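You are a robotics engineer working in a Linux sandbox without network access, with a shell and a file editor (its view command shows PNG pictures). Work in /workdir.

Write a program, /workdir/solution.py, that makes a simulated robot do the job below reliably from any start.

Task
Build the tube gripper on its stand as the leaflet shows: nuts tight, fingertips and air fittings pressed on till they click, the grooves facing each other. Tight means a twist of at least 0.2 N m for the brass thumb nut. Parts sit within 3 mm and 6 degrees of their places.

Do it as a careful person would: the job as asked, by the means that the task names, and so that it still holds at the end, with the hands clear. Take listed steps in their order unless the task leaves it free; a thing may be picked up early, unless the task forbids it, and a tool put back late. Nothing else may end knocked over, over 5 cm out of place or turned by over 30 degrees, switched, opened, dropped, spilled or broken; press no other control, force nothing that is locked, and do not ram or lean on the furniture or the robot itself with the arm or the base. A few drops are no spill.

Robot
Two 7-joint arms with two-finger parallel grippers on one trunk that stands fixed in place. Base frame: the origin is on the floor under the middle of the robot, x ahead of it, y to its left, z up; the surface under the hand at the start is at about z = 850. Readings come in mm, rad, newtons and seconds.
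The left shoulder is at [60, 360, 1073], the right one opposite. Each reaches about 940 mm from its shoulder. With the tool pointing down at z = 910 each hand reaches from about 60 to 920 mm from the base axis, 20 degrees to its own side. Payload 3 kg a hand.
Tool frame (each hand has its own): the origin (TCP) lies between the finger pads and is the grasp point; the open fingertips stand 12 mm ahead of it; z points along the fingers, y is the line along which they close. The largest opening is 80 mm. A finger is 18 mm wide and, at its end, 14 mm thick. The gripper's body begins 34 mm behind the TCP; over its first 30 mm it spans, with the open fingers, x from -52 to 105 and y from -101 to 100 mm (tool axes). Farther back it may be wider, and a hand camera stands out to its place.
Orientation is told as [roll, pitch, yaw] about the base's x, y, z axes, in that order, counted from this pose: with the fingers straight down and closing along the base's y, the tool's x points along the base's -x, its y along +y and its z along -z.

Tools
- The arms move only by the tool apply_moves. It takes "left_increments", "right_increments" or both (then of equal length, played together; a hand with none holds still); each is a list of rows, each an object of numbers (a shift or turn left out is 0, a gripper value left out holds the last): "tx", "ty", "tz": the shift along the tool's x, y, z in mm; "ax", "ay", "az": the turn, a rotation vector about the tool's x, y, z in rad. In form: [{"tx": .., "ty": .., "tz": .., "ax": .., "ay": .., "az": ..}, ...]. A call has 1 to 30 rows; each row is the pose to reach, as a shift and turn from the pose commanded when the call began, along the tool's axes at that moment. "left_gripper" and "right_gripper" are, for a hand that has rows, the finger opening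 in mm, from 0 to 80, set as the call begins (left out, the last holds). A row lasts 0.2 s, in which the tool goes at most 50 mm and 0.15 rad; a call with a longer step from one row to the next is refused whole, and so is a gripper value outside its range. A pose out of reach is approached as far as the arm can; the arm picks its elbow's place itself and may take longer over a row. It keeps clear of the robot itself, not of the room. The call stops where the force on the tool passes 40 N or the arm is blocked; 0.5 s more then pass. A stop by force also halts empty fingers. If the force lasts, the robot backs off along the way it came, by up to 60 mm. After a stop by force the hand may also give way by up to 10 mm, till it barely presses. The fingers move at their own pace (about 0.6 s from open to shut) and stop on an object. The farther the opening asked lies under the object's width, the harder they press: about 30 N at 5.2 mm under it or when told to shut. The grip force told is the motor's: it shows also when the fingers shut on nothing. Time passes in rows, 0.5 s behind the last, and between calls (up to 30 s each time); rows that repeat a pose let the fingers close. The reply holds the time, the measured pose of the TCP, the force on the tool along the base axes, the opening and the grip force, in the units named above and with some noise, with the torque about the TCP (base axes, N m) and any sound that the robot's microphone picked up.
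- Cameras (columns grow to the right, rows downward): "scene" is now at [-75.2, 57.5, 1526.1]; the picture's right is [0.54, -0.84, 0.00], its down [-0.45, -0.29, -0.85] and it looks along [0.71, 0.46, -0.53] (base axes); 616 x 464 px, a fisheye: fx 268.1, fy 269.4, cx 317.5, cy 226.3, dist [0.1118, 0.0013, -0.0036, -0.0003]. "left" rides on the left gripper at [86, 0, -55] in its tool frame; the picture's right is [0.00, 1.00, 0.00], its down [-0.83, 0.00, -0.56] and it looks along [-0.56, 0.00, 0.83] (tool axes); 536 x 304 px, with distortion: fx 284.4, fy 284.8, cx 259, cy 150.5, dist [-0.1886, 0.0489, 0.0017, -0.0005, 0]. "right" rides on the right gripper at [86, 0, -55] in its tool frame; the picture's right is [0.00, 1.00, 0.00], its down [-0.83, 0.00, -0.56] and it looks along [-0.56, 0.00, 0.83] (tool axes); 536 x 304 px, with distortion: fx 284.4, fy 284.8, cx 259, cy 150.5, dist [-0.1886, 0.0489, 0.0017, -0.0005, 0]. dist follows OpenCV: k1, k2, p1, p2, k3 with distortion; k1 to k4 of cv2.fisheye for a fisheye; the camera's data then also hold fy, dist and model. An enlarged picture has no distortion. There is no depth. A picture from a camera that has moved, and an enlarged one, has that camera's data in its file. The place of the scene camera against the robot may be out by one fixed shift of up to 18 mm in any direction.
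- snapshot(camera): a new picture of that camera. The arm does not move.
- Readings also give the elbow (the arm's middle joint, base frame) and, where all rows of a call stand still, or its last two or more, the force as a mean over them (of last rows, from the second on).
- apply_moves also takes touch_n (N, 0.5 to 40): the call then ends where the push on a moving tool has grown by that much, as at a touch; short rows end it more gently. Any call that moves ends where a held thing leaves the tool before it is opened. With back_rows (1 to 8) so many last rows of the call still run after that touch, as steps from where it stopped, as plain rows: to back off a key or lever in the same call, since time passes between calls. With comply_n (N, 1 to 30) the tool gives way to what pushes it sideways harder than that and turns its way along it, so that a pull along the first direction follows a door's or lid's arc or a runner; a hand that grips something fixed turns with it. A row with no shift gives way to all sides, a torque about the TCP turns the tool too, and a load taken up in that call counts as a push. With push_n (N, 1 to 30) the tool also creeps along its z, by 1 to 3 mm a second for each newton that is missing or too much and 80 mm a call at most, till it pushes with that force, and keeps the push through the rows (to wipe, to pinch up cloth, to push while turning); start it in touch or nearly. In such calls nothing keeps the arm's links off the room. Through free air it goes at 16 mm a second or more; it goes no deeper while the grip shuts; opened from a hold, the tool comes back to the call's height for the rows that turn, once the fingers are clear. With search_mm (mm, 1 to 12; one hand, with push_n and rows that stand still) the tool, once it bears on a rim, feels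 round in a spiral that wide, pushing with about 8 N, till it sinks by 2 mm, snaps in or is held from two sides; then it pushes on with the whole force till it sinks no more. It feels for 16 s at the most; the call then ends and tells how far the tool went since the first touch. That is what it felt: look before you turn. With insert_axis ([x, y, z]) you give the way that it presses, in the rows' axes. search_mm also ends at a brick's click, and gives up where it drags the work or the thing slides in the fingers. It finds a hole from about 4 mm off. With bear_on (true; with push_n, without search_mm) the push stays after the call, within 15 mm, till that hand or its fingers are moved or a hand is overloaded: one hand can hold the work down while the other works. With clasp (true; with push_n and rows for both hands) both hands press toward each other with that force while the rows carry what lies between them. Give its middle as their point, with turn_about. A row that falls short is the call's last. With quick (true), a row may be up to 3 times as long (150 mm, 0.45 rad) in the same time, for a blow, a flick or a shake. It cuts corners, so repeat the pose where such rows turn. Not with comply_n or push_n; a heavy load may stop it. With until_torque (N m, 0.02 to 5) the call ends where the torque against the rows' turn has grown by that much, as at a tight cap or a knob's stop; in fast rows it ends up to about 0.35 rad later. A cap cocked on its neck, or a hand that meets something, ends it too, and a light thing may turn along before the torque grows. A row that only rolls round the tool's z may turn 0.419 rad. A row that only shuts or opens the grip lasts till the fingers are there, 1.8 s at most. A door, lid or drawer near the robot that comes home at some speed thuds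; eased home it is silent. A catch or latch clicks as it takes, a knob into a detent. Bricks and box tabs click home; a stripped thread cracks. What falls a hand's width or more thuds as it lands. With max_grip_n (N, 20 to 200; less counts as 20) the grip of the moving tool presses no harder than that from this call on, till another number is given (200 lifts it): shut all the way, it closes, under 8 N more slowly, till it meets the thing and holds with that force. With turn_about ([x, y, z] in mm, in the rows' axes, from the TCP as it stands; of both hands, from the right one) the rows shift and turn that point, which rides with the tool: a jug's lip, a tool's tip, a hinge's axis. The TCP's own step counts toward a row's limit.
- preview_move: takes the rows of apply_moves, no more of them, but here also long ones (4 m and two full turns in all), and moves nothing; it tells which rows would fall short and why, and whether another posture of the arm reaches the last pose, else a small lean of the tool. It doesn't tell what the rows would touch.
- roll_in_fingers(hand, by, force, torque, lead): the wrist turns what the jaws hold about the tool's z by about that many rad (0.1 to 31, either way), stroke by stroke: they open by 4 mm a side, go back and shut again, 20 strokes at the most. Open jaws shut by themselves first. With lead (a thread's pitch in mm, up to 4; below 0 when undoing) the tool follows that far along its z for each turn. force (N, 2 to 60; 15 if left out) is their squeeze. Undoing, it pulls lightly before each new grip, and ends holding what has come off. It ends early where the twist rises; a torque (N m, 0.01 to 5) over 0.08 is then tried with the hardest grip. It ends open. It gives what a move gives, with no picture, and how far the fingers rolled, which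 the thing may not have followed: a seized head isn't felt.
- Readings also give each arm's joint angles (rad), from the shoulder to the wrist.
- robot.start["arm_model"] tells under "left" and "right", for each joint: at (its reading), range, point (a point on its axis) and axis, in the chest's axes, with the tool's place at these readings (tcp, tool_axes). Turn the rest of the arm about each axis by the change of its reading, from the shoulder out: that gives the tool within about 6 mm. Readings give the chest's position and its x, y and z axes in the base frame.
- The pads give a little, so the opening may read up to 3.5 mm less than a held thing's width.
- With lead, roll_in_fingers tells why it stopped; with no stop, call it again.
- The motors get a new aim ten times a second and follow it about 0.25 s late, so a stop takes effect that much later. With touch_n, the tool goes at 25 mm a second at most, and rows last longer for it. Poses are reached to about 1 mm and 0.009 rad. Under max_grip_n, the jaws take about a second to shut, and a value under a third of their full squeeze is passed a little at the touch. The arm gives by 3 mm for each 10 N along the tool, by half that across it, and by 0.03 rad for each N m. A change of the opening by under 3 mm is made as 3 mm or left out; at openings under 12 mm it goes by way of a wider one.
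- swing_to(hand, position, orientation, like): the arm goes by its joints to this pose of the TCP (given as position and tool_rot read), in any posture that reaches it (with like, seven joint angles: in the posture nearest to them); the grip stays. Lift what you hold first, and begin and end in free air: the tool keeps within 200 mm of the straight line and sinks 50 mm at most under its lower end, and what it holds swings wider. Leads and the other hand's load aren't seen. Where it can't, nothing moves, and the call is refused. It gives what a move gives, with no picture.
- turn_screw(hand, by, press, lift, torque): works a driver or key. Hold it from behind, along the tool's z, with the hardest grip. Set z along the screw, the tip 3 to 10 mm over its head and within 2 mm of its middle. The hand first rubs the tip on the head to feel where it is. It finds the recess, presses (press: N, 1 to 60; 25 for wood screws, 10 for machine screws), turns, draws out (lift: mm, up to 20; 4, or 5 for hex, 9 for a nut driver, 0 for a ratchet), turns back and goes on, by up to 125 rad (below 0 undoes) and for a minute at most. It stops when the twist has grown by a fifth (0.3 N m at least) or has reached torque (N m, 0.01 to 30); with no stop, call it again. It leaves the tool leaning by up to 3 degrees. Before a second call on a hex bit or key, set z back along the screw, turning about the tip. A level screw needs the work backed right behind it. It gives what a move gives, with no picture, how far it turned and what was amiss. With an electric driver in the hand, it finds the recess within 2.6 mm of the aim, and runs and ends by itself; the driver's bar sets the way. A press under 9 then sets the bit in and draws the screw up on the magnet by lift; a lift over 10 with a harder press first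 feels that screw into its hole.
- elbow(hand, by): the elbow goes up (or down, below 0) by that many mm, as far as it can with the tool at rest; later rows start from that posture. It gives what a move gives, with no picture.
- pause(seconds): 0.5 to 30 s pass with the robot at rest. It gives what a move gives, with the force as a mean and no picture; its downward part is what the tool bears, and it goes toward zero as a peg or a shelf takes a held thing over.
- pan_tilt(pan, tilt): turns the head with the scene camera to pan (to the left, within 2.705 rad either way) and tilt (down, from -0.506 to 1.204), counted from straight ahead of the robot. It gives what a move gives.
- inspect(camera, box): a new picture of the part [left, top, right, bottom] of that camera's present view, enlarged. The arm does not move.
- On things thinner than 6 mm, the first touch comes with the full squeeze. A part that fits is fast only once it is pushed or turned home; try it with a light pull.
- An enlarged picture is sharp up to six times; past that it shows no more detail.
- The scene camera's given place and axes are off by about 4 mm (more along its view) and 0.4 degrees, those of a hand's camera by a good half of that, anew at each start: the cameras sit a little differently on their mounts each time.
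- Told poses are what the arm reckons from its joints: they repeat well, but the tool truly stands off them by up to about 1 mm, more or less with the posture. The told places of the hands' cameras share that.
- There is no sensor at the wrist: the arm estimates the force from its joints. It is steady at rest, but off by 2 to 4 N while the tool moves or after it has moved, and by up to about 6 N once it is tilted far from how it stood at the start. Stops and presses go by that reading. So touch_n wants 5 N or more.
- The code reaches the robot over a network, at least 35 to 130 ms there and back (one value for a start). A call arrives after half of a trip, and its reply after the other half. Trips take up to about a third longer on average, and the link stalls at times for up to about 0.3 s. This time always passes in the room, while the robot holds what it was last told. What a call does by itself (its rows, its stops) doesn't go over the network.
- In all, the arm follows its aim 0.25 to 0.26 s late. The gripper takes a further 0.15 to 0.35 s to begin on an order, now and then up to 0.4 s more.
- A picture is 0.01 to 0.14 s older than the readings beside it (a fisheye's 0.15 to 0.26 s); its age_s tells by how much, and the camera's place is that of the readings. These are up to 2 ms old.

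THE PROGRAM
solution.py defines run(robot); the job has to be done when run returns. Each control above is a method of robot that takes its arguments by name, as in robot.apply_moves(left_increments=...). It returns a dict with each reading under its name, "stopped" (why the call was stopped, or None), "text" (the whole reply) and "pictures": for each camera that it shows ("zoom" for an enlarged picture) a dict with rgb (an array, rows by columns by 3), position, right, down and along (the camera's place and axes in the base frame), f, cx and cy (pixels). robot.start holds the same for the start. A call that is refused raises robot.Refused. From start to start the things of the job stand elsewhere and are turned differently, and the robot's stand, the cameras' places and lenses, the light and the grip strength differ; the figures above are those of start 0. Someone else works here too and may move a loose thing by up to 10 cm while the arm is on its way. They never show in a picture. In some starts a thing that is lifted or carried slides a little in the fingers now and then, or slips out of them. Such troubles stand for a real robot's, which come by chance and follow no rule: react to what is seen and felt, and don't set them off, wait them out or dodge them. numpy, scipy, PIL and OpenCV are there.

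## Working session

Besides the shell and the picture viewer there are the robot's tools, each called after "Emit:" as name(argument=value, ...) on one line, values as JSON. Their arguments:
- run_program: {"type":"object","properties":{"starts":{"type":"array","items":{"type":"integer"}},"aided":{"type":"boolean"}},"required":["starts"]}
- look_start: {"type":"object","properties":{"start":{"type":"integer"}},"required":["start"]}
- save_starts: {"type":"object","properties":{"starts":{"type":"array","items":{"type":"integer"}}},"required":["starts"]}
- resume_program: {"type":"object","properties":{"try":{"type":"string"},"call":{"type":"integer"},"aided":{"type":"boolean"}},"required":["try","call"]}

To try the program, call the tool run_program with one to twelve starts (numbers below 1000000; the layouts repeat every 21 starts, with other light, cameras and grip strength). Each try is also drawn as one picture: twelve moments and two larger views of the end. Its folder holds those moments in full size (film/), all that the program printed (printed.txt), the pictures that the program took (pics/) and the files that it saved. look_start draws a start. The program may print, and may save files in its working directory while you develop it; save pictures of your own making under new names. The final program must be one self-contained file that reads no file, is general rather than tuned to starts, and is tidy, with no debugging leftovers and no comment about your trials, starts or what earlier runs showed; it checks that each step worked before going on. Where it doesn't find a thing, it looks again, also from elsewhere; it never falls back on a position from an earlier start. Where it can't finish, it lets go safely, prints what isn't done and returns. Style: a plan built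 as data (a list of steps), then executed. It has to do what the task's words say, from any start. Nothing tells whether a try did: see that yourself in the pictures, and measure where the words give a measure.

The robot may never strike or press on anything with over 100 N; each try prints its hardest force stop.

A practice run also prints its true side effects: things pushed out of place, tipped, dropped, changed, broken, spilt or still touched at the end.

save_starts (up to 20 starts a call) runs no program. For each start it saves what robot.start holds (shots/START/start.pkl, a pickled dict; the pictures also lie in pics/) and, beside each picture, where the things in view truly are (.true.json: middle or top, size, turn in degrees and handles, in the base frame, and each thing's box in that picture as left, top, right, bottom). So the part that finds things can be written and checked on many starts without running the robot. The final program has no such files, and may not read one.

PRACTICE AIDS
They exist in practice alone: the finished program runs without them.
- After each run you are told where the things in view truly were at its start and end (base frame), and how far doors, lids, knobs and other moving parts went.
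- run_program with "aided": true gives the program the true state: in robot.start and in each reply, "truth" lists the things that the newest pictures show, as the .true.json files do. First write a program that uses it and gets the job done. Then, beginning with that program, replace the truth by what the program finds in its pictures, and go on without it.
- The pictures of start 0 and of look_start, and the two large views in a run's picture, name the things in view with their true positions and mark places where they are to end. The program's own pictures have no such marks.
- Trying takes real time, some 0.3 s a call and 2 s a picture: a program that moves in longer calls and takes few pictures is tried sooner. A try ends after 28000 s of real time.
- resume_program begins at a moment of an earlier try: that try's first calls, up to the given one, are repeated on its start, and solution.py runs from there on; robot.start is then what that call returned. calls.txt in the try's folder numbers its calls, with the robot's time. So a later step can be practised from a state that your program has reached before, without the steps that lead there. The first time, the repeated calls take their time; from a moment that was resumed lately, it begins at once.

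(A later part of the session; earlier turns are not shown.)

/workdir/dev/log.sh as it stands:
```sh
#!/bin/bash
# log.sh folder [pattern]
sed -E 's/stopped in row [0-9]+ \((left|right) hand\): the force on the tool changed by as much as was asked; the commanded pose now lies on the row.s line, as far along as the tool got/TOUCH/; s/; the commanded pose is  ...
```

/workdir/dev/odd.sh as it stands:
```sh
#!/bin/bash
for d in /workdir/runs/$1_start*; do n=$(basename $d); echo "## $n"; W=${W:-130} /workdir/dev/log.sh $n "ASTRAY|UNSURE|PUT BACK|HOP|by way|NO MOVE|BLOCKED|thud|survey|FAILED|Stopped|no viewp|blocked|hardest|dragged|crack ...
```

Emit:
run_program(starts=[118,119,120,121,122,123,124,126,127,128])

```text
start 118: the program ran to its end; ended at 1979 s after 1164 calls; force stops 0; side effects: none; picture: runs/042_start118/film.png
truly, at the start (base frame, mm): service stand middle [674.0, 75.0, 873.0], turned -91.0 degrees; gripper body middle [748.0, 347.0, 891.0], turned 118.0 degrees; gripper finger middle [551.0, 220.0, 885.0], turned 147.0 degrees; jaw sensor middle [637.0, -199.0, 879.0], turned 139.0 degrees; gripper finger middle [629.0, 272.0, 885.0], turned 166.0 degrees; jaw sensor middle [516.0, -121.0, 871.0], turned -123.0 degrees; grooved fingertip middle [716.0, -142.0, 869.0], turned -32.0 degrees; brass thumb nut middle [789.0, 12.0, 866.0], turned -80.0 degrees; air fitting middle [513.0, 7.0, 857.0], turned 16.0 degrees; grooved fingertip middle [815.0, -77.0, 860.0], turned 62.0 degrees; brass thumb nut middle [807.0, 63.0, 863.0], turned 86.0 degrees; air fitting middle [549.0, -270.0, 857.0], turned -148.0 degrees; gripper kit board middle [666.0, 75.0, 860.0], turned -91.0 degrees
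truly, at the end (base frame, mm): service stand middle [675.0, 76.0, 873.0], turned -91.0 degrees; gripper body middle [671.0, 75.0, 908.0], turned -90.0 degrees; gripper finger middle [687.0, 114.0, 949.0], turned 90.0 degrees; jaw sensor middle [644.0, 21.0, 900.0], turned 115.0 degrees; gripper finger middle [687.0, 36.0, 949.0], turned -90.0 degrees; jaw sensor middle [645.0, 130.0, 900.0], turned -108.0 degrees; grooved fingertip middle [687.0, 62.0, 975.0], turned -91.0 degrees; brass thumb nut middle [687.0, 17.0, 939.0], turned 55.0 degrees; air fitting middle [645.0, 57.0, 898.0], turned -158.0 degrees; grooved fingertip middle [687.0, 89.0, 975.0], turned 89.0 degrees; brass thumb nut middle [687.0, 133.0, 939.0], turned -122.0 degrees; air fitting middle [645.0, 93.0, 898.0], turned 133.0 degrees; cream tube rack middle [585.0, 590.0, 881.0], turned -90.0 degrees; lab beaker middle [730.0, 540.0, 897.0], turned -70.0 degrees
The gripper is built.

start 119: the program ran to its end; ended at 1849 s after 1148 calls; force stops 0; side effects: none; picture: runs/042_start119/film.png
truly, at the start (base frame, mm): service stand middle [624.0, 158.0, 873.0], turned -89.0 degrees; gripper body middle [731.0, 416.0, 891.0], turned -88.0 degrees; gripper finger middle [472.0, 336.0, 877.0], turned -96.0 degrees; jaw sensor middle [527.0, 175.0, 879.0], turned 156.0 degrees; gripper finger middle [557.0, 409.0, 885.0], turned -55.0 degrees; jaw sensor middle [527.0, -54.0, 879.0], turned -128.0 degrees; grooved fingertip middle [763.0, 2.0, 860.0], turned 62.0 degrees; brass thumb nut middle [710.0, 260.0, 866.0], turned -98.0 degrees; air fitting middle [521.0, 30.0, 865.0], turned 57.0 degrees; grooved fingertip middle [728.0, -52.0, 869.0], turned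 -176.0 degrees; brass thumb nut middle [696.0, -126.0, 866.0], turned 9.0 degrees; air fitting middle [596.0, -140.0, 865.0], turned 130.0 degrees; gripper kit board middle [616.0, 158.0, 860.0], turned -89.0 degrees; blank tube middle [521.0, 626.0, 905.0], turned -90.0 degrees
truly, at the end (base frame, mm): service stand middle [623.0, 158.0, 873.0], turned -89.0 degrees; gripper body middle [620.0, 158.0, 908.0], turned -89.0 degrees; gripper finger middle [635.0, 197.0, 949.0], turned 90.0 degrees; jaw sensor middle [593.0, 212.0, 900.0], turned -138.0 degrees; gripper finger middle [636.0, 119.0, 949.0], turned -89.0 degrees; jaw sensor middle [595.0, 103.0, 900.0], turned -177.0 degrees; grooved fingertip middle [635.0, 171.0, 975.0], turned 91.0 degrees; brass thumb nut middle [636.0, 100.0, 939.0], turned -148.0 degrees; air fitting middle [594.0, 139.0, 898.0], turned -136.0 degrees; grooved fingertip middle [636.0, 144.0, 975.0], turned -90.0 degrees; brass thumb nut middle [635.0, 216.0, 939.0], turned -35.0 degrees; air fitting middle [593.0, 175.0, 898.0], turned -153.0 degrees; blank tube middle [521.0, 626.0, 905.0], turned -90.0 degrees; sample tube middle [521.0, 678.0, 905.0], turned -90.0 degrees; glass test tube middle [547.0, 677.0, 905.0], turned -90.0 degrees; cream tube rack middle [535.0, 690.0, 881.0], turned -90.0 degrees
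The gripper is built.

start 120: the program ran to its end; ended at 1714 s after 1051 calls; force stops 0; side effects: none; picture: runs/042_start120/film.png
truly, at the start (base frame, mm): service stand middle [618.0, 160.0, 873.0], turned -90.0 degrees; gripper body middle [684.0, 463.0, 891.0], turned 51.0 degrees; gripper finger middle [424.0, 378.0, 859.0], turned 144.0 degrees; jaw sensor middle [537.0, -130.0, 879.0], turned -8.0 degrees; gripper finger middle [453.0, 246.0, 877.0], turned -147.0 degrees; jaw sensor middle [464.0, 32.0, 871.0], turned -7.0 degrees; grooved fingertip middle [720.0, 34.0, 869.0], turned -47.0 degrees; brass thumb nut middle [756.0, 202.0, 858.0], turned -4.0 degrees; air fitting middle [523.0, 54.0, 865.0], turned -7.0 degrees; grooved fingertip middle [761.0, -74.0, 861.0], turned -150.0 degrees; brass thumb nut middle [661.0, -39.0, 866.0], turned -149.0 degrees; air fitting middle [526.0, 150.0, 865.0], turned -61.0 degrees; gripper kit board middle [610.0, 160.0, 860.0], turned -90.0 degrees; gripper leaflet middle [900.0, 249.0, 983.0], turned -95.0 degrees
truly, at the end (base frame, mm): service stand middle [618.0, 160.0, 873.0], turned -90.0 degrees; gripper body middle [614.0, 159.0, 908.0], turned -89.0 degrees; gripper finger middle [629.0, 198.0, 949.0], turned 91.0 degrees; jaw sensor middle [588.0, 213.0, 900.0], turned -17.0 degrees; gripper finger middle [630.0, 121.0, 949.0], turned -89.0 degrees; jaw sensor middle [589.0, 105.0, 900.0], turned 28.0 degrees; grooved fingertip middle [630.0, 173.0, 975.0], turned 91.0 degrees; brass thumb nut middle [629.0, 217.0, 939.0], turned -55.0 degrees; air fitting middle [588.0, 177.0, 898.0], turned 25.0 degrees; grooved fingertip middle [630.0, 146.0, 975.0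], turned -90.0 degrees; brass thumb nut middle [630.0, 101.0, 939.0], turned -172.0 degrees; air fitting middle [588.0, 141.0, 898.0], turned -158.0 degrees; sample tube middle [521.0, 678.0, 905.0], turned -90.0 degrees; cream tube rack middle [535.0, 690.0, 881.0], turned -90.0 degrees; lab beaker middle [680.0, 640.0, 897.0], turned -70.0 degrees
The gripper is built.

start 121: the program ran to its end; ended at 1498 s after 883 calls; force stops 0; side effects: none; picture: runs/042_start121/film.png
truly, at the start (base frame, mm): service stand middle [677.0, 97.0, 873.0], turned -89.0 degrees; gripper body middle [712.0, 421.0, 890.0], turned -177.0 degrees; gripper finger middle [586.0, 392.0, 885.0], turned -8.0 degrees; jaw sensor middle [568.0, 178.0, 879.0], turned 38.0 degrees; gripper finger middle [549.0, 322.0, 885.0], turned -162.0 degrees; jaw sensor middle [515.0, -62.0, 871.0], turned -38.0 degrees; grooved fingertip middle [754.0, -106.0, 869.0], turned 96.0 degrees; brass thumb nut middle [668.0, -60.0, 866.0], turned -72.0 degrees; air fitting middle [571.0, 64.0, 865.0], turned 46.0 degrees; grooved fingertip middle [787.0, 136.0, 869.0], turned 30.0 degrees; brass thumb nut middle [813.0, -101.0, 858.0], turned 48.0 degrees; air fitting middle [550.0, 13.0, 865.0], turned 18.0 degrees; blank tube middle [571.0, 576.0, 905.0], turned -90.0 degrees; gripper kit board middle [669.0, 96.0, 860.0], turned -89.0 degrees; sample tube middle [571.0, 628.0, 905.0], turned -90.0 degrees; glass test tube middle [597.0, 627.0, 905.0], turned -90.0 degrees
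truly, at the end (base frame, mm): service stand middle [677.0, 97.0, 873.0], turned -89.0 degrees; gripper body middle [673.0, 96.0, 908.0], turned -88.0 degrees; gripper finger middle [690.0, 58.0, 949.0], turned -87.0 degrees; jaw sensor middle [649.0, 41.0, 900.0], turned 21.0 degrees; gripper finger middle [688.0, 136.0, 949.0], turned 93.0 degrees; jaw sensor middle [646.0, 150.0, 900.0], turned -53.0 degrees; grooved fingertip middle [689.0, 83.0, 975.0], turned -89.0 degrees; brass thumb nut middle [691.0, 39.0, 939.0], turned -86.0 degrees; air fitting middle [647.0, 113.0, 898.0], turned 175.0 degrees; grooved fingertip middle [689.0, 110.0, 976.0], turned 92.0 degrees; brass thumb nut middle [687.0, 155.0, 939.0], turned 88.0 degrees; air fitting middle [648.0, 77.0, 898.0], turned -140.0 degrees; blank tube middle [571.0, 576.0, 905.0], turned -90.0 degrees; sample tube middle [571.0, 628.0, 905.0], turned -90.0 degrees; glass test tube middle [597.0, 627.0, 905.0], turned -90.0 degrees; cream tube rack middle [585.0, 640.0, 881.0], turned -90.0 degrees
The gripper is built.

start 122: the program ran to its end; ended at 1523 s after 920 calls; force stops 0; side effects: none; picture: runs/042_start122/film.png
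truly, at the start (base frame, mm): service stand middle [741.0, 214.0, 873.0], turned -92.0 degrees; gripper body middle [786.0, 461.0, 891.0], turned 44.0 degrees; gripper finger middle [630.0, 305.0, 885.0], turned 93.0 degrees; jaw sensor middle [742.0, -93.0, 879.0], turned -29.0 degrees; gripper finger middle [585.0, 524.0, 859.0], turned 65.0 degrees; jaw sensor middle [570.0, 86.0, 871.0], turned 26.0 degrees; grooved fingertip middle [728.0, 4.0, 869.0], turned -103.0 degrees; brass thumb nut middle [865.0, -3.0, 863.0], turned -95.0 degrees; air fitting middle [616.0, 21.0, 865.0], turned -164.0 degrees; grooved fingertip middle [762.0, 40.0, 869.0], turned 144.0 degrees; brass thumb nut middle [729.0, 89.0, 866.0], turned -108.0 degrees; air fitting middle [486.0, -124.0, 857.0], turned 33.0 degrees; gripper kit board middle [733.0, 214.0, 860.0], turned -92.0 degrees
truly, at the end (base frame, mm): service stand middle [742.0, 214.0, 873.0], turned -92.0 degrees; gripper body middle [738.0, 213.0, 908.0], turned -92.0 degrees; gripper finger middle [752.0, 174.0, 949.0], turned -93.0 degrees; jaw sensor middle [714.0, 269.0, 900.0], turned 10.0 degrees; gripper finger middle [755.0, 252.0, 949.0], turned 89.0 degrees; jaw sensor middle [710.0, 161.0, 900.0], turned 48.0 degrees; grooved fingertip middle [754.0, 226.0, 975.0], turned 89.0 degrees; brass thumb nut middle [756.0, 271.0, 939.0], turned 146.0 degrees; air fitting middle [711.0, 196.0, 898.0], turned -178.0 degrees; grooved fingertip middle [754.0, 200.0, 975.0], turned -91.0 degrees; brass thumb nut middle [752.0, 155.0, 939.0], turned -99.0 degrees; air fitting middle [712.0, 232.0, 898.0], turned 6.0 degrees; blank tube middle [621.0, 676.0, 905.0], turned -90.0 degrees; sample tube middle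 [621.0, 728.0, 905.0], turned -90.0 degrees
truly, parts that move: left glassware cupboard door turns from 0 (shut) to 108 (open) degrees: 0 at the start, 0 to 0 on the way, 0 at the end
The gripper is built.

start 123: the program ran to its end; ended at 1817 s after 1062 calls; force stops 0; side effects: none; picture: runs/042_start123/film.png
truly, at the start (base frame, mm): service stand middle [652.0, 188.0, 873.0], turned -90.0 degrees; gripper body middle [707.0, 436.0, 891.0], turned -123.0 degrees; gripper finger middle [557.0, 463.0, 885.0], turned -5.0 degrees; jaw sensor middle [610.0, -88.0, 879.0], turned -114.0 degrees; gripper finger middle [541.0, 155.0, 885.0], turned 127.0 degrees; jaw sensor middle [565.0, 85.0, 879.0], turned 155.0 degrees; grooved fingertip middle [643.0, -6.0, 869.0], turned -92.0 degrees; brass thumb nut middle [742.0, 177.0, 866.0], turned -174.0 degrees; air fitting middle [508.0, 5.0, 857.0], turned 161.0 degrees; grooved fingertip middle [800.0, 216.0, 861.0], turned 69.0 degrees; brass thumb nut middle [777.0, -2.0, 861.0], turned -53.0 degrees; air fitting middle [553.0, 288.0, 865.0], turned 8.0 degrees; gripper kit board middle [644.0, 188.0, 860.0], turned -90.0 degrees; blank tube middle [571.0, 626.0, 905.0], turned -90.0 degrees
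truly, at the end (base frame, mm): service stand middle [652.0, 187.0, 873.0], turned -90.0 degrees; gripper body middle [648.0, 188.0, 908.0], turned -90.0 degrees; gripper finger middle [664.0, 226.0, 949.0], turned 91.0 degrees; jaw sensor middle [622.0, 241.0, 900.0], turned -69.0 degrees; gripper finger middle [664.0, 149.0, 949.0], turned -90.0 degrees; jaw sensor middle [623.0, 134.0, 900.0], turned -169.0 degrees; grooved fingertip middle [664.0, 174.0, 975.0], turned -90.0 degrees; brass thumb nut middle [664.0, 130.0, 939.0], turned -63.0 degrees; air fitting middle [622.0, 205.0, 898.0], turned -69.0 degrees; grooved fingertip middle [664.0, 201.0, 975.0], turned 90.0 degrees; brass thumb nut middle [664.0, 246.0, 939.0], turned -178.0 degrees; air fitting middle [622.0, 169.0, 898.0], turned -171.0 degrees; blank tube middle [571.0, 626.0, 905.0], turned -90.0 degrees; sample tube middle [571.0, 678.0, 905.0], turned -90.0 degrees; glass test tube middle [597.0, 677.0, 905.0], turned -90.0 degrees; cream tube rack middle [585.0, 690.0, 881.0], turned -90.0 degrees
The gripper is built.

start 124: the program ran to its end; ended at 1668 s after 984 calls; force stops 0; side effects: none; picture: runs/042_start124/film.png
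truly, at the start (base frame, mm): service stand middle [618.0, 160.0, 873.0], turned -90.0 degrees; gripper body middle [609.0, 357.0, 891.0], turned 65.0 degrees; gripper finger middle [638.0, 532.0, 877.0], turned 21.0 degrees; jaw sensor middle [577.0, -198.0, 871.0], turned 51.0 degrees; gripper finger middle [508.0, 86.0, 885.0], turned -103.0 degrees; jaw sensor middle [584.0, -18.0, 879.0], turned 78.0 degrees; grooved fingertip middle [766.0, 167.0, 861.0], turned 105.0 degrees; brass thumb nut middle [760.0, -9.0, 858.0], turned -34.0 degrees; air fitting middle [512.0, -100.0, 865.0], turned 27.0 degrees; grooved fingertip middle [690.0, -100.0, 869.0], turned 25.0 degrees; brass thumb nut middle [777.0, -101.0, 858.0], turned 25.0 degrees; air fitting middle [534.0, 220.0, 865.0], turned -57.0 degrees; gripper kit board middle [610.0, 160.0, 860.0], turned -90.0 degrees; gripper leaflet middle [903.0, 239.0, 983.0], turned -90.0 degrees
truly, at the end (base frame, mm): service stand middle [618.0, 160.0, 873.0], turned -90.0 degrees; gripper body middle [614.0, 161.0, 908.0], turned -90.0 degrees; gripper finger middle [631.0, 199.0, 949.0], turned 91.0 degrees; gripper finger middle [630.0, 122.0, 949.0], turned -90.0 degrees; jaw sensor middle [589.0, 214.0, 900.0], turned 116.0 degrees; grooved fingertip middle [630.0, 147.0, 975.0], turned -90.0 degrees; brass thumb nut middle [631.0, 219.0, 939.0], turned 35.0 degrees; air fitting middle [588.0, 143.0, 898.0], turned -135.0 degrees; grooved fingertip middle [631.0, 174.0, 975.0], turned 90.0 degrees; brass thumb nut middle [630.0, 103.0, 939.0], turned 9.0 degrees; air fitting middle [588.0, 179.0, 898.0], turned 92.0 degrees; cream tube rack middle [535.0, 690.0, 881.0], turned -90.0 degrees; lab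 beaker middle [680.0, 640.0, 897.0], turned -70.0 degrees
The gripper is built.

start 126: the program ran to its end; ended at 1897 s after 1151 calls; force stops 0; side effects: none; picture: runs/042_start126/film.png
truly, at the start (base frame, mm): service stand middle [782.0, 154.0, 873.0], turned -89.0 degrees; gripper body middle [840.0, 390.0, 891.0], turned -22.0 degrees; gripper finger middle [609.0, 423.0, 877.0], turned 99.0 degrees; jaw sensor middle [739.0, -145.0, 879.0], turned -31.0 degrees; gripper finger middle [660.0, 144.0, 885.0], turned 121.0 degrees; jaw sensor middle [619.0, -85.0, 871.0], turned -56.0 degrees; grooved fingertip middle [785.0, -53.0, 869.0], turned -79.0 degrees; brass thumb nut middle [798.0, -124.0, 866.0], turned 55.0 degrees; air fitting middle [683.0, 88.0, 865.0], turned 68.0 degrees; grooved fingertip middle [761.0, 18.0, 869.0], turned -174.0 degrees; brass thumb nut middle [879.0, 154.0, 866.0], turned 101.0 degrees; air fitting middle [850.0, -146.0, 865.0], turned -94.0 degrees; gripper kit board middle [774.0, 154.0, 860.0], turned -89.0 degrees; blank tube middle [671.0, 626.0, 905.0], turned -90.0 degrees
truly, at the end (base frame, mm): service stand middle [782.0, 154.0, 873.0], turned -89.0 degrees; gripper body middle [778.0, 154.0, 908.0], turned -90.0 degrees; gripper finger middle [794.0, 193.0, 949.0], turned 91.0 degrees; jaw sensor middle [752.0, 208.0, 900.0], turned 0.0 degrees; gripper finger middle [794.0, 115.0, 949.0], turned -90.0 degrees; jaw sensor middle [752.0, 100.0, 900.0], turned -10.0 degrees; grooved fingertip middle [794.0, 141.0, 975.0], turned -90.0 degrees; brass thumb nut middle [794.0, 96.0, 939.0], turned 38.0 degrees; air fitting middle [752.0, 172.0, 898.0], turned -154.0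 degrees; grooved fingertip middle [794.0, 168.0, 975.0], turned 90.0 degrees; brass thumb nut middle [794.0, 212.0, 939.0], turned -20.0 degrees; air fitting middle [752.0, 136.0, 898.0], turned 153.0 degrees; blank tube middle [671.0, 626.0, 905.0], turned -90.0 degrees; sample tube middle [671.0, 678.0, 905.0], turned -90.0 degrees
The gripper is built.

start 127: the program ran to its end; ended at 1817 s after 1115 calls; force stops 0; side effects: none; picture: runs/042_start127/film.png
truly, at the start (base frame, mm): service stand middle [664.0, 109.0, 873.0], turned -91.0 degrees; gripper body middle [738.0, 354.0, 891.0], turned -148.0 degrees; gripper finger middle [588.0, 243.0, 885.0], turned 40.0 degrees; jaw sensor middle [551.0, -133.0, 879.0], turned -109.0 degrees; gripper finger middle [493.0, 350.0, 859.0], turned 111.0 degrees; jaw sensor middle [538.0, 69.0, 879.0], turned -136.0 degrees; grooved fingertip middle [757.0, 89.0, 869.0], turned 102.0 degrees; brass thumb nut middle [640.0, -73.0, 866.0], turned -81.0 degrees; air fitting middle [595.0, -250.0, 857.0], turned 160.0 degrees; grooved fingertip middle [774.0, -1.0, 869.0], turned 106.0 degrees; brass thumb nut middle [836.0, -67.0, 858.0], turned 110.0 degrees; air fitting middle [566.0, -186.0, 865.0], turned 48.0 degrees; blank tube middle [571.0, 576.0, 905.0], turned -90.0 degrees; gripper kit board middle [656.0, 109.0, 860.0], turned -91.0 degrees; glass test tube middle [597.0, 627.0, 905.0], turned -90.0 degrees; sample tube middle [571.0, 628.0, 905.0], turned -90.0 degrees
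truly, at the end (base frame, mm): service stand middle [664.0, 108.0, 873.0], turned -91.0 degrees; gripper body middle [659.0, 108.0, 908.0], turned -91.0 degrees; gripper finger middle [675.0, 68.0, 949.0], turned -90.0 degrees; jaw sensor middle [634.0, 162.0, 900.0], turned -72.0 degrees; gripper finger middle [676.0, 147.0, 949.0], turned 90.0 degrees; jaw sensor middle [633.0, 54.0, 900.0], turned -75.0 degrees; grooved fingertip middle [675.0, 94.0, 975.0], turned -90.0 degrees; brass thumb nut middle [674.0, 50.0, 939.0], turned -100.0 degrees; air fitting middle [634.0, 126.0, 898.0], turned 148.0 degrees; grooved fingertip middle [676.0, 121.0, 975.0], turned 89.0 degrees; brass thumb nut middle [676.0, 166.0, 939.0], turned -139.0 degrees; air fitting middle [633.0, 90.0, 898.0], turned -170.0 degrees; blank tube middle [571.0, 576.0, 905.0], turned -90.0 degrees; sample tube middle [571.0, 628.0, 905.0], turned -90.0 degrees; glass test tube middle [597.0, 627.0, 905.0], turned -90.0 degrees; cream tube rack middle [585.0, 640.0, 881.0], turned -90.0 degrees
The gripper is built.

start 128: the program ran to its end; ended at 1685 s after 999 calls; force stops 0; side effects: none; picture: runs/042_start128/film.png
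truly, at the start (base frame, mm): service stand middle [676.0, 143.0, 873.0], turned -93.0 degrees; gripper body middle [747.0, 385.0, 891.0], turned 73.0 degrees; gripper finger middle [607.0, 344.0, 885.0], turned 59.0 degrees; jaw sensor middle [547.0, 27.0, 879.0], turned -43.0 degrees; gripper finger middle [593.0, 281.0, 885.0], turned -31.0 degrees; jaw sensor middle [621.0, -252.0, 871.0], turned 56.0 degrees; grooved fingertip middle [684.0, -13.0, 869.0], turned 35.0 degrees; brass thumb nut middle [769.0, -47.0, 866.0], turned 77.0 degrees; air fitting middle [558.0, 109.0, 865.0], turned 161.0 degrees; grooved fingertip middle [641.0, -105.0, 869.0], turned 54.0 degrees; brass thumb nut middle [787.0, 146.0, 866.0], turned 4.0 degrees; air fitting middle [577.0, -174.0, 857.0], turned -107.0 degrees; gripper kit board middle [668.0, 143.0, 860.0], turned -93.0 degrees; blank tube middle [571.0, 576.0, 905.0], turned -90.0 degrees; gripper leaflet middle [933.0, 161.0, 983.0], turned -89.0 degrees
truly, at the end (base frame, mm): service stand middle [677.0, 143.0, 873.0], turned -93.0 degrees; gripper body middle [673.0, 142.0, 908.0], turned -92.0 degrees; gripper finger middle [687.0, 102.0, 949.0], turned -92.0 degrees; jaw sensor middle [649.0, 197.0, 900.0], turned -78.0 degrees; gripper finger middle [690.0, 180.0, 949.0], turned 89.0 degrees; jaw sensor middle [644.0, 90.0, 900.0], turned 136.0 degrees; grooved fingertip middle [689.0, 155.0, 975.0], turned 88.0 degrees; brass thumb nut middle [686.0, 84.0, 939.0], turned 144.0 degrees; air fitting middle [647.0, 161.0, 898.0], turned -161.0 degrees; grooved fingertip middle [688.0, 128.0, 975.0], turned -92.0 degrees; brass thumb nut middle [691.0, 200.0, 939.0], turned 112.0 degrees; air fitting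 middle [646.0, 125.0, 898.0], turned -93.0 degrees; cream tube rack middle [585.0, 640.0, 881.0], turned -90.0 degrees
The gripper is built.
```

```bash
cd /workdir; for d in runs/042_*; do echo $d snaps $(grep -c 'SOUND.*snap' $d/log.txt) proofs $(grep 'proof' $d/log.txt | grep -vc None); done; N=20 W=140 dev/odd.sh 042; W=170 dev/log.sh 042_start124 "sensor" | tail -22
```

```text
runs/042_start118 snaps 4 proofs 2
runs/042_start119 snaps 4 proofs 2
runs/042_start120 snaps 4 proofs 2
runs/042_start121 snaps 4 proofs 2
runs/042_start122 snaps 4 proofs 2
runs/042_start123 snaps 4 proofs 2
runs/042_start124 snaps 4 proofs 2
runs/042_start126 snaps 4 proofs 2
runs/042_start127 snaps 4 proofs 2
runs/042_start128 snaps 4 proofs 2
## 042_start118
 150 225s examine right thumb nut 0.27 score -17 col 0.02 at [803.7 -23.9 860.1] up [0.96 -0. 0.29] low 846.8 UNSURE
 779 1283s NO MOVE
 787 1304s dragged [-0. -28.85 0. ] None
 984 1647s examine right air fitting 0.27 score -15 col 0.01 at [624.9 -198.4 868.2] up [1. -0. -0.03] low 860.9 UNSURE
1002 1676s examine right air fitting 0.41 score 1 col 0.02 at [521.3 -120.5 866.7] up [-0.08 -0.02 1. ] low 852.5 UNSURE
## 042_start119
 189 279s NO MOVE
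 193 297s dragged [-58.4 -24.19 0. ] None
 256 434s seat finger 0.33 score -10 at [635.7 120.6 948.1] up [-0. -0.01 1. ] low 920.9 d [-0.04 0.05 -0.66] [0.2 0.7 0.4] deg UNSURE
 256 434s ASTRAY (array([637.28, 122.15, 948.31]),)
 259 439s seat finger 0.15 score -63 at [635.6 120.5 944.6] up [0.02 -0.01 1. ] low 917.0 d [-0.04 -0.11 -4.46] [-1.2 0.3 0.8] deg UNSURE
 261 444s seat finger 0.21 score -51 at [636.2 122.3 944.7] up [-0. -0.01 1. ] low 917.6 d [0.01 0.02 -4.24] [0.1 0.5 0.1] deg UNSURE
 712 1157s NO MOVE
 805 1257s survey [612.78 158.39 858.98] 0.59 112308
## 042_start120
 901 1456s pregrasp air fitting 0.12 score -29 col 0.03 at [391.3 5.7 858.1] up [1. -0. -0.01] low 851.0 d [-0.12 4.59 0.03] [0. -0. 2.3] de
 901 1456s ASTRAY (array([391.39, 1.08, 858.06]),)
 915 1480s examine left air fitting 0.17 score -25 col 0.01 at [378.8 11.5 863. ] up [0.59 0.07 0.8 ] low 850.0 UNSURE
## 042_start121
## 042_start122
 234 424s seat finger 0.53 score 45 at [754.5 251.8 949.4] up [-0. 0. 1.] low 922.3 d [0.03 0.08 1.22] [-0.3 0.3 0.5] deg UNSURE
 234 424s ASTRAY (array([753.42, 252.7 , 948.07]),)
 521 881s work 0.53 score 179 at [740.5 214.8 917. ] up [0. -0. 1.] low 858.6 d [-0.09 0.23 -0.08] [-0. -0. 0.] deg UNSURE
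## 042_start123
 408 667s examine left thumb nut 0.20 score -28 col 0.13 at [574.7 70.1 871.6] up [-0.97 -0.01 0.25] low 858.4 UNSURE
 423 698s examine right thumb nut 0.44 score 5 col 0.46 at [602.4 -92.8 871.9] up [0.99 0.15 -0.03] low 859.2 UNSURE
 439 728s examine left thumb nut 0.35 score -6 col 0.02 at [490.6 -1. 871.5] up [0.93 0. -0.37] low 856.9 UNSURE
 454 766s HOP None [-0.76 0.55 -0.18] [0. -0. 0.] [0.04 1.02 0.71 1.18 -0.86 0.98 -2.28] [0.44 0.88 0.06 1.22 -0.22 0.83 -2.53]
 454 766s by way of home
 762 1285s examine right air fitting 0.42 score 2 col 0.02 at [614.5 -88. 874.3] up [0.08 -0.04 1. ] low 860.1 UNSURE
 782 1321s examine left air fitting 0.39 score -1 col 0.02 at [568.3 82.3 877.3] up [-0.08 0.01 1. ] low 863.1 UNSURE
 880 1497s examine left air fitting 0.40 score 0 col 0.02 at [559.9 83.7 874.8] up [0.09 -0.02 1. ] low 860.6 UNSURE
 898 1526s NO MOVE
 906 1548s dragged [-27.66 0. 0. ] None
## 042_start124
 435 742s ASTRAY (array([689.54, 129.82, 990.37]),)
 643 1064s NO MOVE
 650 1081s dragged [0. 28.85 0. ] None
## 042_start126
 155 238s examine left thumb nut 0.45 score 6 at [917.1 58.1 864.8] up [0.55 0.04 -0.83] low 851.2 UNSURE
 278 475s ASTRAY (array([794.09, 194.73, 948.97]),)
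 791 1262s ASTRAY (array([566.24, 0.45, 915.9 ]),)
 838 1344s NO MOVE
 846 1363s dragged [-11.04 26.65 0. ] None
## 042_start127
 265 440s pregrasp finger 0.21 score -55 at [491. 350.3 860.1] up [0.01 -1. -0.01] low 851.2 d [-1.21 0.04 0.35] [0.4 -0.3 0.2] deg UNSURE
 265 440s ASTRAY (array([492.17, 350.29, 859.77]),)
 279 465s examine left finger 0.40 score -1 at [507.5 339. 859.5] up [-0.06 -1. -0.03] low 849.9 UNSURE
1053 1717s ASTRAY (array([590.05, 16.1 , 964.24]),)
1063 1726s examine left jaw sensor 0.50 score 7 col 0.05 at [608.9 34.1 868. ] up [1. -0. 0.03] low 861.2 UNSURE
## 042_start128
 164 257s seat gripper body 0.54 score 143 at [673.4 139.4 906.9] up [-0. -0. 1.] low 873.7 d [0.17 0.53 -0.62] [0. 0.3 -0.1] deg UNSURE
 164 257s ASTRAY (array([674.16, 142.26, 908.5 ]),)
 187 320s ASTRAY (array([595.51, 322.65, 953.33]),)
 265 475s pregrasp thumb nut 0.05 score -47 col 0.04 at [769.3 -44.3 867.3] up [-0. 0. 1.] low 859.3 d [0.34 3.1 0.27] [0. 0. -0.] deg UNSUR
 265 475s ASTRAY (array([768.97, -47.38, 867.05]),)
 276 492s examine right thumb nut 0.40 score -0 col 0.08 at [793.2 -50.4 860.2] up [0.97 -0.01 0.24] low 847.0 UNSURE
 495 829s ASTRAY (array([535.38, 122.11, 913.98]),)
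 505 840s examine left thumb nut 0.49 score 11 col 0.02 at [551. 134. 863.5] up [0.88 -0.02 0.48] low 850.5 UNSURE
 107 126s likely jaw sensor [(0.71, [584.0, -17.0]), (0.69, [577.0, -198.0]), (0.15, [825.0, 104.0]), (0.07, [530.0, 227.0])]
 908 1529s ===== right jaw sensor
 908 1529s likely jaw sensor [(0.75, [579.0, -198.0]), (0.75, [584.0, -18.0]), (0.01, [826.0, 104.0]), (0.01, [828.0, 325.0])]
 919 1546s examine right jaw sensor 0.86 score 55 col 0.86 at [577. -198.1 871.4] up [-0. 0. 1.] low 849.9
 925 1565s pregrasp jaw sensor 0.87 score 63 col 0.72 at [578.7 -198.7 871.5] up [-0.01 0. 1. ] low 850.0 d [1.7 -0.59 -0.98] [0.1 -0. -0. ] deg
 936 1581s in hand jaw sensor 0.90 score 67 col 0.79 at [589.6 106.5 926.4] up [-0. -0. 1.] low 904.9 d [-0.25 0.1 0.42] [-0.1 0.2 -0. ] deg
 943 1590s seat jaw sensor 0.87 score 37 at [589.7 106.8 900.6] up [0. -0. 1.] low 879.0 d [-0.1 -0.01 0.38] [-0.2 0.2 0. ] deg
 943 1590s ===== left jaw sensor
 943 1590s likely jaw sensor [(0.75, [584.0, -18.0]), (0.01, [826.0, 104.0]), (0.01, [828.0, 325.0]), (0.01, [827.0, 171.0])]
 957 1615s examine right jaw sensor 0.86 score 53 col 0.96 at [584.2 -18.2 880.3] up [-0. 0. 1.] low 858.8
 964 1634s pregrasp jaw sensor 0.90 score 65 col 0.86 at [586.1 -18.4 879.9] up [-0. -0. 1.] low 858.4 d [1.96 -0.17 -0.65] [-0.1 -0. 0. ] deg
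 975 1651s in hand jaw sensor 0.92 score 66 col 0.78 at [589.2 214.4 924.7] up [-0. -0. 1.] low 903.2 d [-0.66 0.42 -1.88] [-0.3 0.2 0. ] deg
 982 1661s seat jaw sensor 0.89 score 37 at [590. 214.5 901.2] up [-0. -0. 1.] low 879.7 d [-0.07 -0.18 0.7 ] [0.2 0.1 -0. ] deg
```

View /workdir/runs/042_start124/film.png

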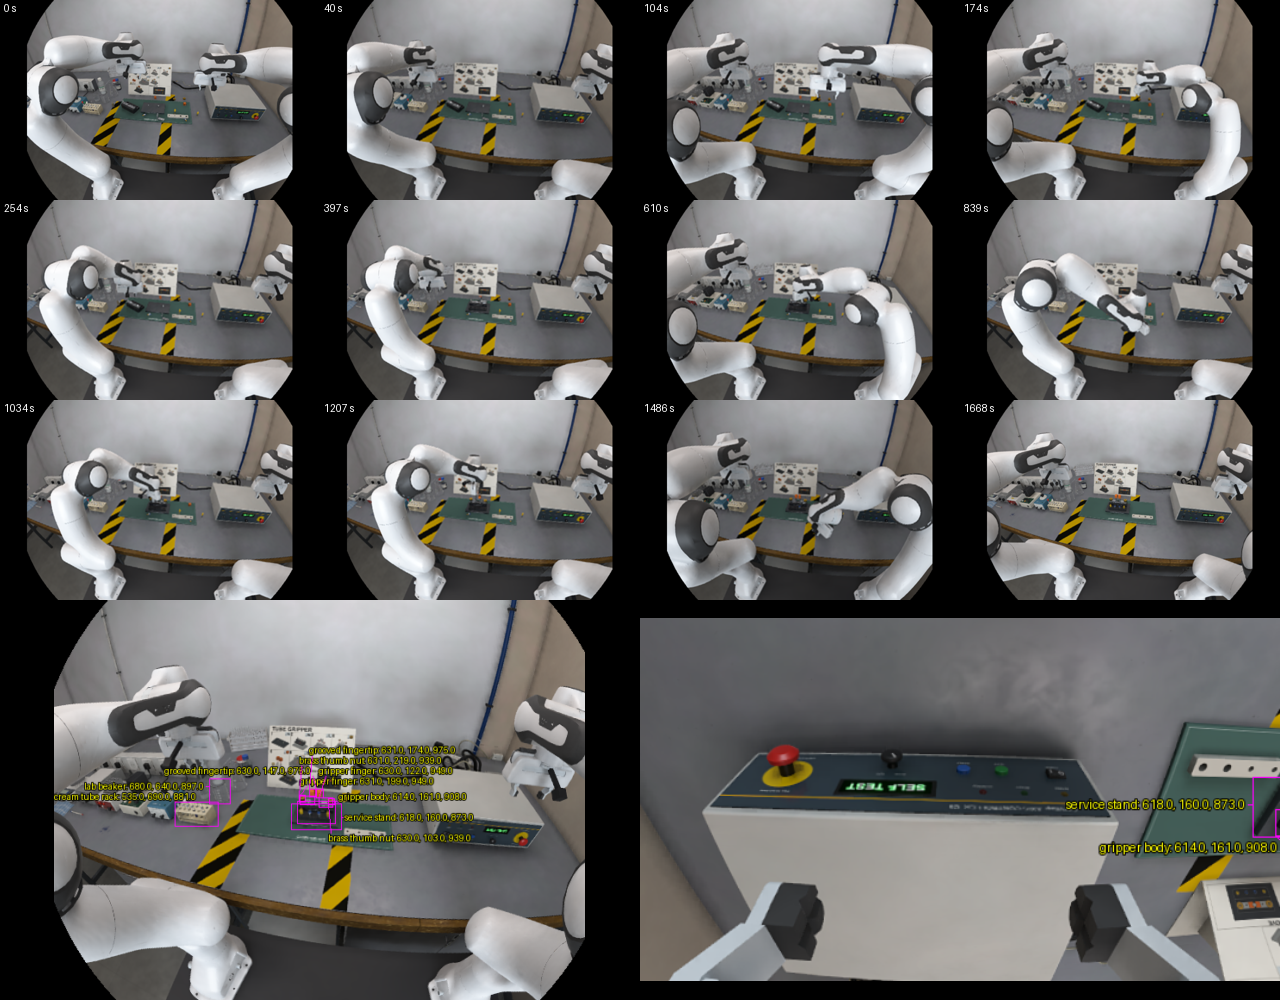

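```bash
cd /workdir/runs/042_start124; ls film; ls pics | tail -5; python - <<'EOF'
import cv2, glob, numpy as np
f=sorted(glob.glob('film/*'))
print(f[-3:])
a=cv2.imread([x for x in f if 'scene' in x or True][-1]); print(a.shape)
b=cv2.imread('fits/0943_seat.jpg'); c=cv2.imread('fits/0982_seat.jpg')
ims=[cv2.imread(x) for x in f]
sc=[i for i in ims if i.shape[:2]==ims[0].shape[:2]][-1]
h,w=sc.shape[:2]; crop=cv2.resize(sc[int(h*.42):int(h*.62), int(w*.39):int(w*.61)],(1072,730),interpolation=cv2.INTER_CUBIC)
cv2.imwrite('/tmp/m.png',np.vstack([np.hstack([b,c]),crop]))
EOF
```

```text
00_0s.png
01_40s.png
02_104s.png
03_174s.png
04_254s.png
05_397s.png
06_610s.png
07_839s.png
08_1034s.png
09_1207s.png
10_1486s.png
11_1668s.png
983_zoom.png
992_zoom.json
992_zoom.png
994_zoom.json
994_zoom.png
['film/09_1207s.png', 'film/10_1486s.png', 'film/11_1668s.png']
(400, 640, 3)
```

View /tmp/m.png

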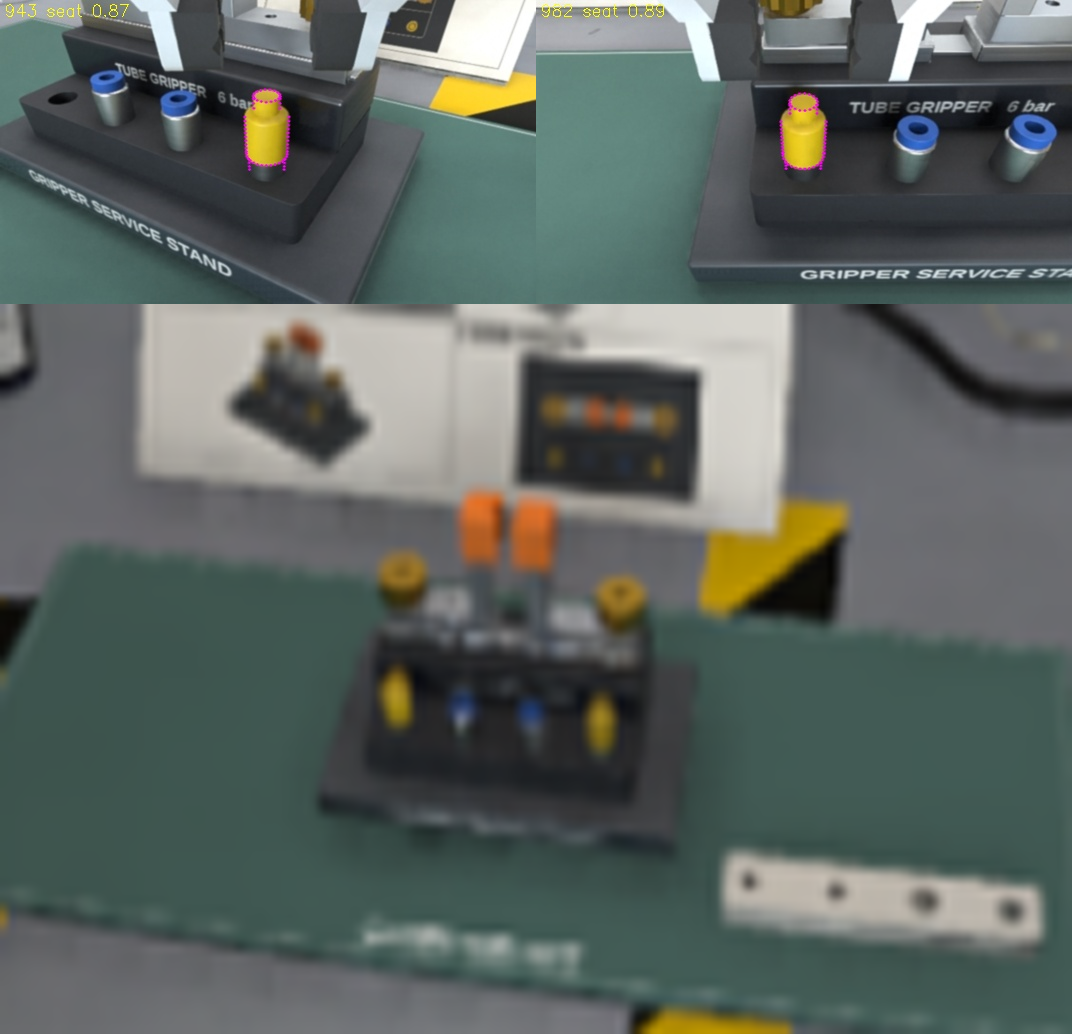

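```bash
cd /workdir; W=175 dev/log.sh 042_start119 | awk '$1>=180 && $1<=345' | grep -v likely | head -70; cd runs/042_start119; python - <<'EOF'
import cv2, glob, numpy as np
f=[x for x in sorted(glob.glob('fits/*.jpg')) if 240<=int(x[5:9])<=280]
print(f)
ims=[cv2.imread(x) for x in f]
tiles=[i[:,k:k+536] for i in ims for k in range(0,i.shape[1],536)][:12]
while len(tiles)%3: tiles.append(np.zeros_like(tiles[0]))
cv2.imwrite('/tmp/m.png',np.vstack([np.hstack(tiles[i:i+3]) for i in range(0,len(tiles),3)]))
EOF
```

```text
 189 279s examine left gripper body 0.70 score 392 at [730.2 417.3 890.8] up [-0.01 0.02 1. ] low 856.5
 189 279s NO MOVE
 193 297s dragged [-58.4 -24.19 0. ] None
 204 310s examine left gripper body 0.68 score 367 at [680.3 399.4 890.7] up [-0.01 0.01 1. ] low 856.7
 204 310s move left final width 42.5 tcp in part [-0. 16. 34.] pick [1. -80.] put [0. -89.] to [620. 160. 876.] up [0. 0. 1.] cpu 88 mem 182
 207 318s pregrasp gripper body 0.77 score 390 at [681.3 399.1 891.3] up [-0. -0. 1.] low 857.9 d [1.03 -0.27 -1.67] [-0.2 0.9 -0.1] deg
 212 326s descent None [-0.43 -0.45 -0.32] gap 43.9 42.5
 215 331s work 0.71 score 81 at [624. 161.6 873. ] up [0. -0. 1.] low 859.2 d [0.35 1.61 -0.52] [-0. 0. -0.3] deg
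 217 333s in hand gripper body 0.80 score 297 at [620. 160.1 930.8] up [-0. 0. 1.] low 897.5 d [-0.56 -0.6 -0.08] [0.2 0.1 -0.1] deg
 217 333s room 23.07
 221 338s lower TOUCH [-0.55 -1.39 5. ] [-0.3, -2.3, -4.1]
 222 356s search [-0.85 0.31 0.7 ] 
 225 360s work 0.77 score 120 at [624.2 160.7 872.5] up [0. 0. 1.] low 858.7 d [0.2 -0.85 -0.48] [0. -0. 0.5] deg
 225 360s seat gripper body 0.77 score 384 at [620.2 160.2 907.9] up [-0.01 -0. 1. ] low 874.4 d [-0.67 -0.47 0.4 ] [0.3 0.1 -0.5] deg
 225 360s ===== right finger
 235 395s examine left finger 0.79 score 135 at [556.3 411.4 886.1] up [-0. -0. 1.] low 859.0
 235 395s move left final width 18 tcp in part [5. 0. 32.] pick [0. -55.] put [-0. -89.] to [637. 150. 921.] up [0. 0. 1.] cpu 116 mem 182
 238 404s pregrasp finger 0.66 score 53 at [556.2 411.7 886.2] up [-0.01 -0. 1. ] low 859.0 d [-0.12 0.25 0.07] [0. 0.2 -0.2] deg
 243 411s descent None [0.78 -0.16 -0.12] gap 17.5 18
 246 417s work 0.69 score 284 at [622.6 160.1 900.2] up [0. -0. 1.] low 859.3 d [-1.56 -0.65 0.56] [-0. 0. -0.4] deg
 248 418s in hand finger 0.65 score 37 at [635.4 122. 978.9] up [0.01 0. 1. ] low 951.5 d [0.05 -0.26 0.09] [-0.7 -0. 0.1] deg
 248 418s room 20.21
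 252 423s lower TOUCH [0.53 -0.29 20.2 ] [-1.2, 0.2, 1.2]
 253 431s search [0.53 8.21 -1.2 ] | stopped in row 3 (left hand): it sank and bears again, or is held from two sides
 256 434s work 0.76 score 169 at [623. 159.3 900.1] up [-0. 0. 1.] low 859.2 d [0.32 -0.79 -0.07] [0. -0. -0.1] deg
 256 434s seat finger 0.33 score -10 at [635.7 120.6 948.1] up [-0. -0.01 1. ] low 920.9 d [-0.04 0.05 -0.66] [0.2 0.7 0.4] deg UNSURE
 256 434s ASTRAY (array([637.28, 122.15, 948.31]),)
 259 439s work 0.58 score 150 at [623. 159.4 900.4] up [-0. 0. 1.] low 859.5 d [0.06 0.09 0.3 ] [-0. -0. -0.2] deg
 259 439s seat finger 0.15 score -63 at [635.6 120.5 944.6] up [0.02 -0.01 1. ] low 917.0 d [-0.04 -0.11 -4.46] [-1.2 0.3 0.8] deg UNSURE
 261 444s work 0.66 score 293 at [623.1 160.9 900.3] up [-0. 0. 1.] low 859.4 d [0.09 1.48 -0.14] [0. 0. 0.7] deg
 261 444s seat finger 0.21 score -51 at [636.2 122.3 944.7] up [-0. -0.01 1. ] low 917.6 d [0.01 0.02 -4.24] [0.1 0.5 0.1] deg UNSURE
 270 457s examine left finger 0.80 score 139 at [635.2 130.3 959.2] up [0.45 0. 0.89] low 922.8
 270 457s move left final width 18 tcp in part [5. 0. 32.] pick [-27. -89.] put [0. -90.] to [636. 148. 922.] up [-0. 0. 1.] cpu 127 mem 182
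 273 470s pregrasp finger 0.72 score 69 at [635.3 128.8 959. ] up [0.45 -0. 0.89] low 922.5 d [0.11 -1.51 0.63] [-0.2 0.2 -0.3] deg
 277 476s descent None [1.14 0. -0.62] gap 17.6 18
 280 479s work 0.72 score 299 at [623.5 160.8 901.9] up [-0. 0. 1.] low 861.0 d [0.42 -0.12 1.64] [0. -0. -0.4] deg
 282 481s in hand finger 0.66 score 38 at [635.6 120.5 980.8] up [-0. 0.01 1. ] low 953.6 d [0.22 -0.08 -0.08] [0.4 -0.2 -0. ] deg
 282 481s room 20.31
 286 487s lower None [0.5 -0.33 -1.6 ] [-1.3, 0.6, 3.9]
 289 490s work 0.82 score 232 at [623.2 159.7 900. ] up [-0. 0. 1.] low 859.1 d [-0.29 -1.11 -1.95] [-0. 0. -0.1] deg
 289 490s seat finger 0.75 score 69 at [635.9 121. 949.5] up [-0.01 -0. 1. ] low 922.1 d [-0.09 0.05 0.83] [0.6 0.2 -0. ] deg
 289 490s ===== left finger
 298 523s examine left finger 0.73 score 107 at [471.9 338.4 877.2] up [-0. -0. 1.] low 850.1
 298 523s move left final width 18 tcp in part [5. 0. 32.] pick [-0. 84.] put [0. -90.] to [636. 171. 922.] up [0. -0. 1.] cpu 156 mem 182
 301 537s pregrasp finger 0.81 score 130 at [472.7 338.1 877.9] up [-0. -0. 1.] low 850.8 d [0.81 -0.28 -0.22] [-0.1 0.1 0.2] deg
 306 544s descent None [-0.04 0.88 -0.04] gap 17.6 18
 311 553s work 0.71 score 218 at [623. 159.5 917.5] up [-0. -0. 1.] low 859.2 d [-0.25 -0.1 0.13] [-0. 0. -0.] deg
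 313 555s in hand finger 0.88 score 121 at [635. 198.6 978.3] up [0.02 0.01 1. ] low 950.7 d [-0.57 0.19 -0.61] [1.2 0.2 0.1] deg
 313 555s room 20.9
 317 562s lower TOUCH [0.28 -0.42 1.1 ] [-1.7, -1.0, 3.4]
 320 565s work 0.69 score 382 at [623.1 159.6 917.3] up [-0. -0. 1.] low 859.0 d [0.14 0.01 -0.2 ] [0. -0. -0.1] deg
 320 565s seat finger 0.65 score 90 at [635.4 198.3 950. ] up [-0.01 0. 1. ] low 922.7 d [-0.02 -0.06 1.41] [-0.6 0.2 0.3] deg
 320 565s ===== right thumb nut
 330 580s examine left thumb nut 0.73 score 48 col 0.96 at [710.4 261.9 866.8] up [0. -0.02 1. ] low 858.7
 330 580s move left final width 25.2 tcp in part [-0. 0. 18.] pick [1. -9.] put [0. -30.] to [636. 102. 931.] up [-0. 0. 1.] cpu 161 mem 195
 333 590s pregrasp thumb nut 0.75 score 49 at [709.9 261.4 867.4] up [-0.01 0.02 1. ] low 859.3 d [-0.48 -0.51 0.22] [-0.1 0.2 0.3] deg
 338 596s descent None [0.38 -0.21 -0.38] gap 25.2 25.2
 342 602s work 0.75 score 291 at [623.7 159.3 917.9] up [-0. 0. 1.] low 859.6 d [0.58 -0.3 0.55] [-0. -0. -0.1] deg
 344 604s in hand thumb nut 0.77 score 50 col 0.85 at [635.9 101.5 968. ] up [-0.01 -0.01 1. ] low 959.9 d [0.32 -0.3 -0.71] [0.1 0.7 0. ] deg
 344 604s room 4.8
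['fits/0246_work.jpg', 'fits/0248_in.jpg', 'fits/0256_seat.jpg', 'fits/0256_work.jpg', 'fits/0259_seat.jpg', 'fits/0259_work.jpg', 'fits/0261_seat.jpg', 'fits/0261_work.jpg', 'fits/0270_examine.jpg', 'fits/0273_pregrasp.jpg', 'fits/0280_work.jpg']
```

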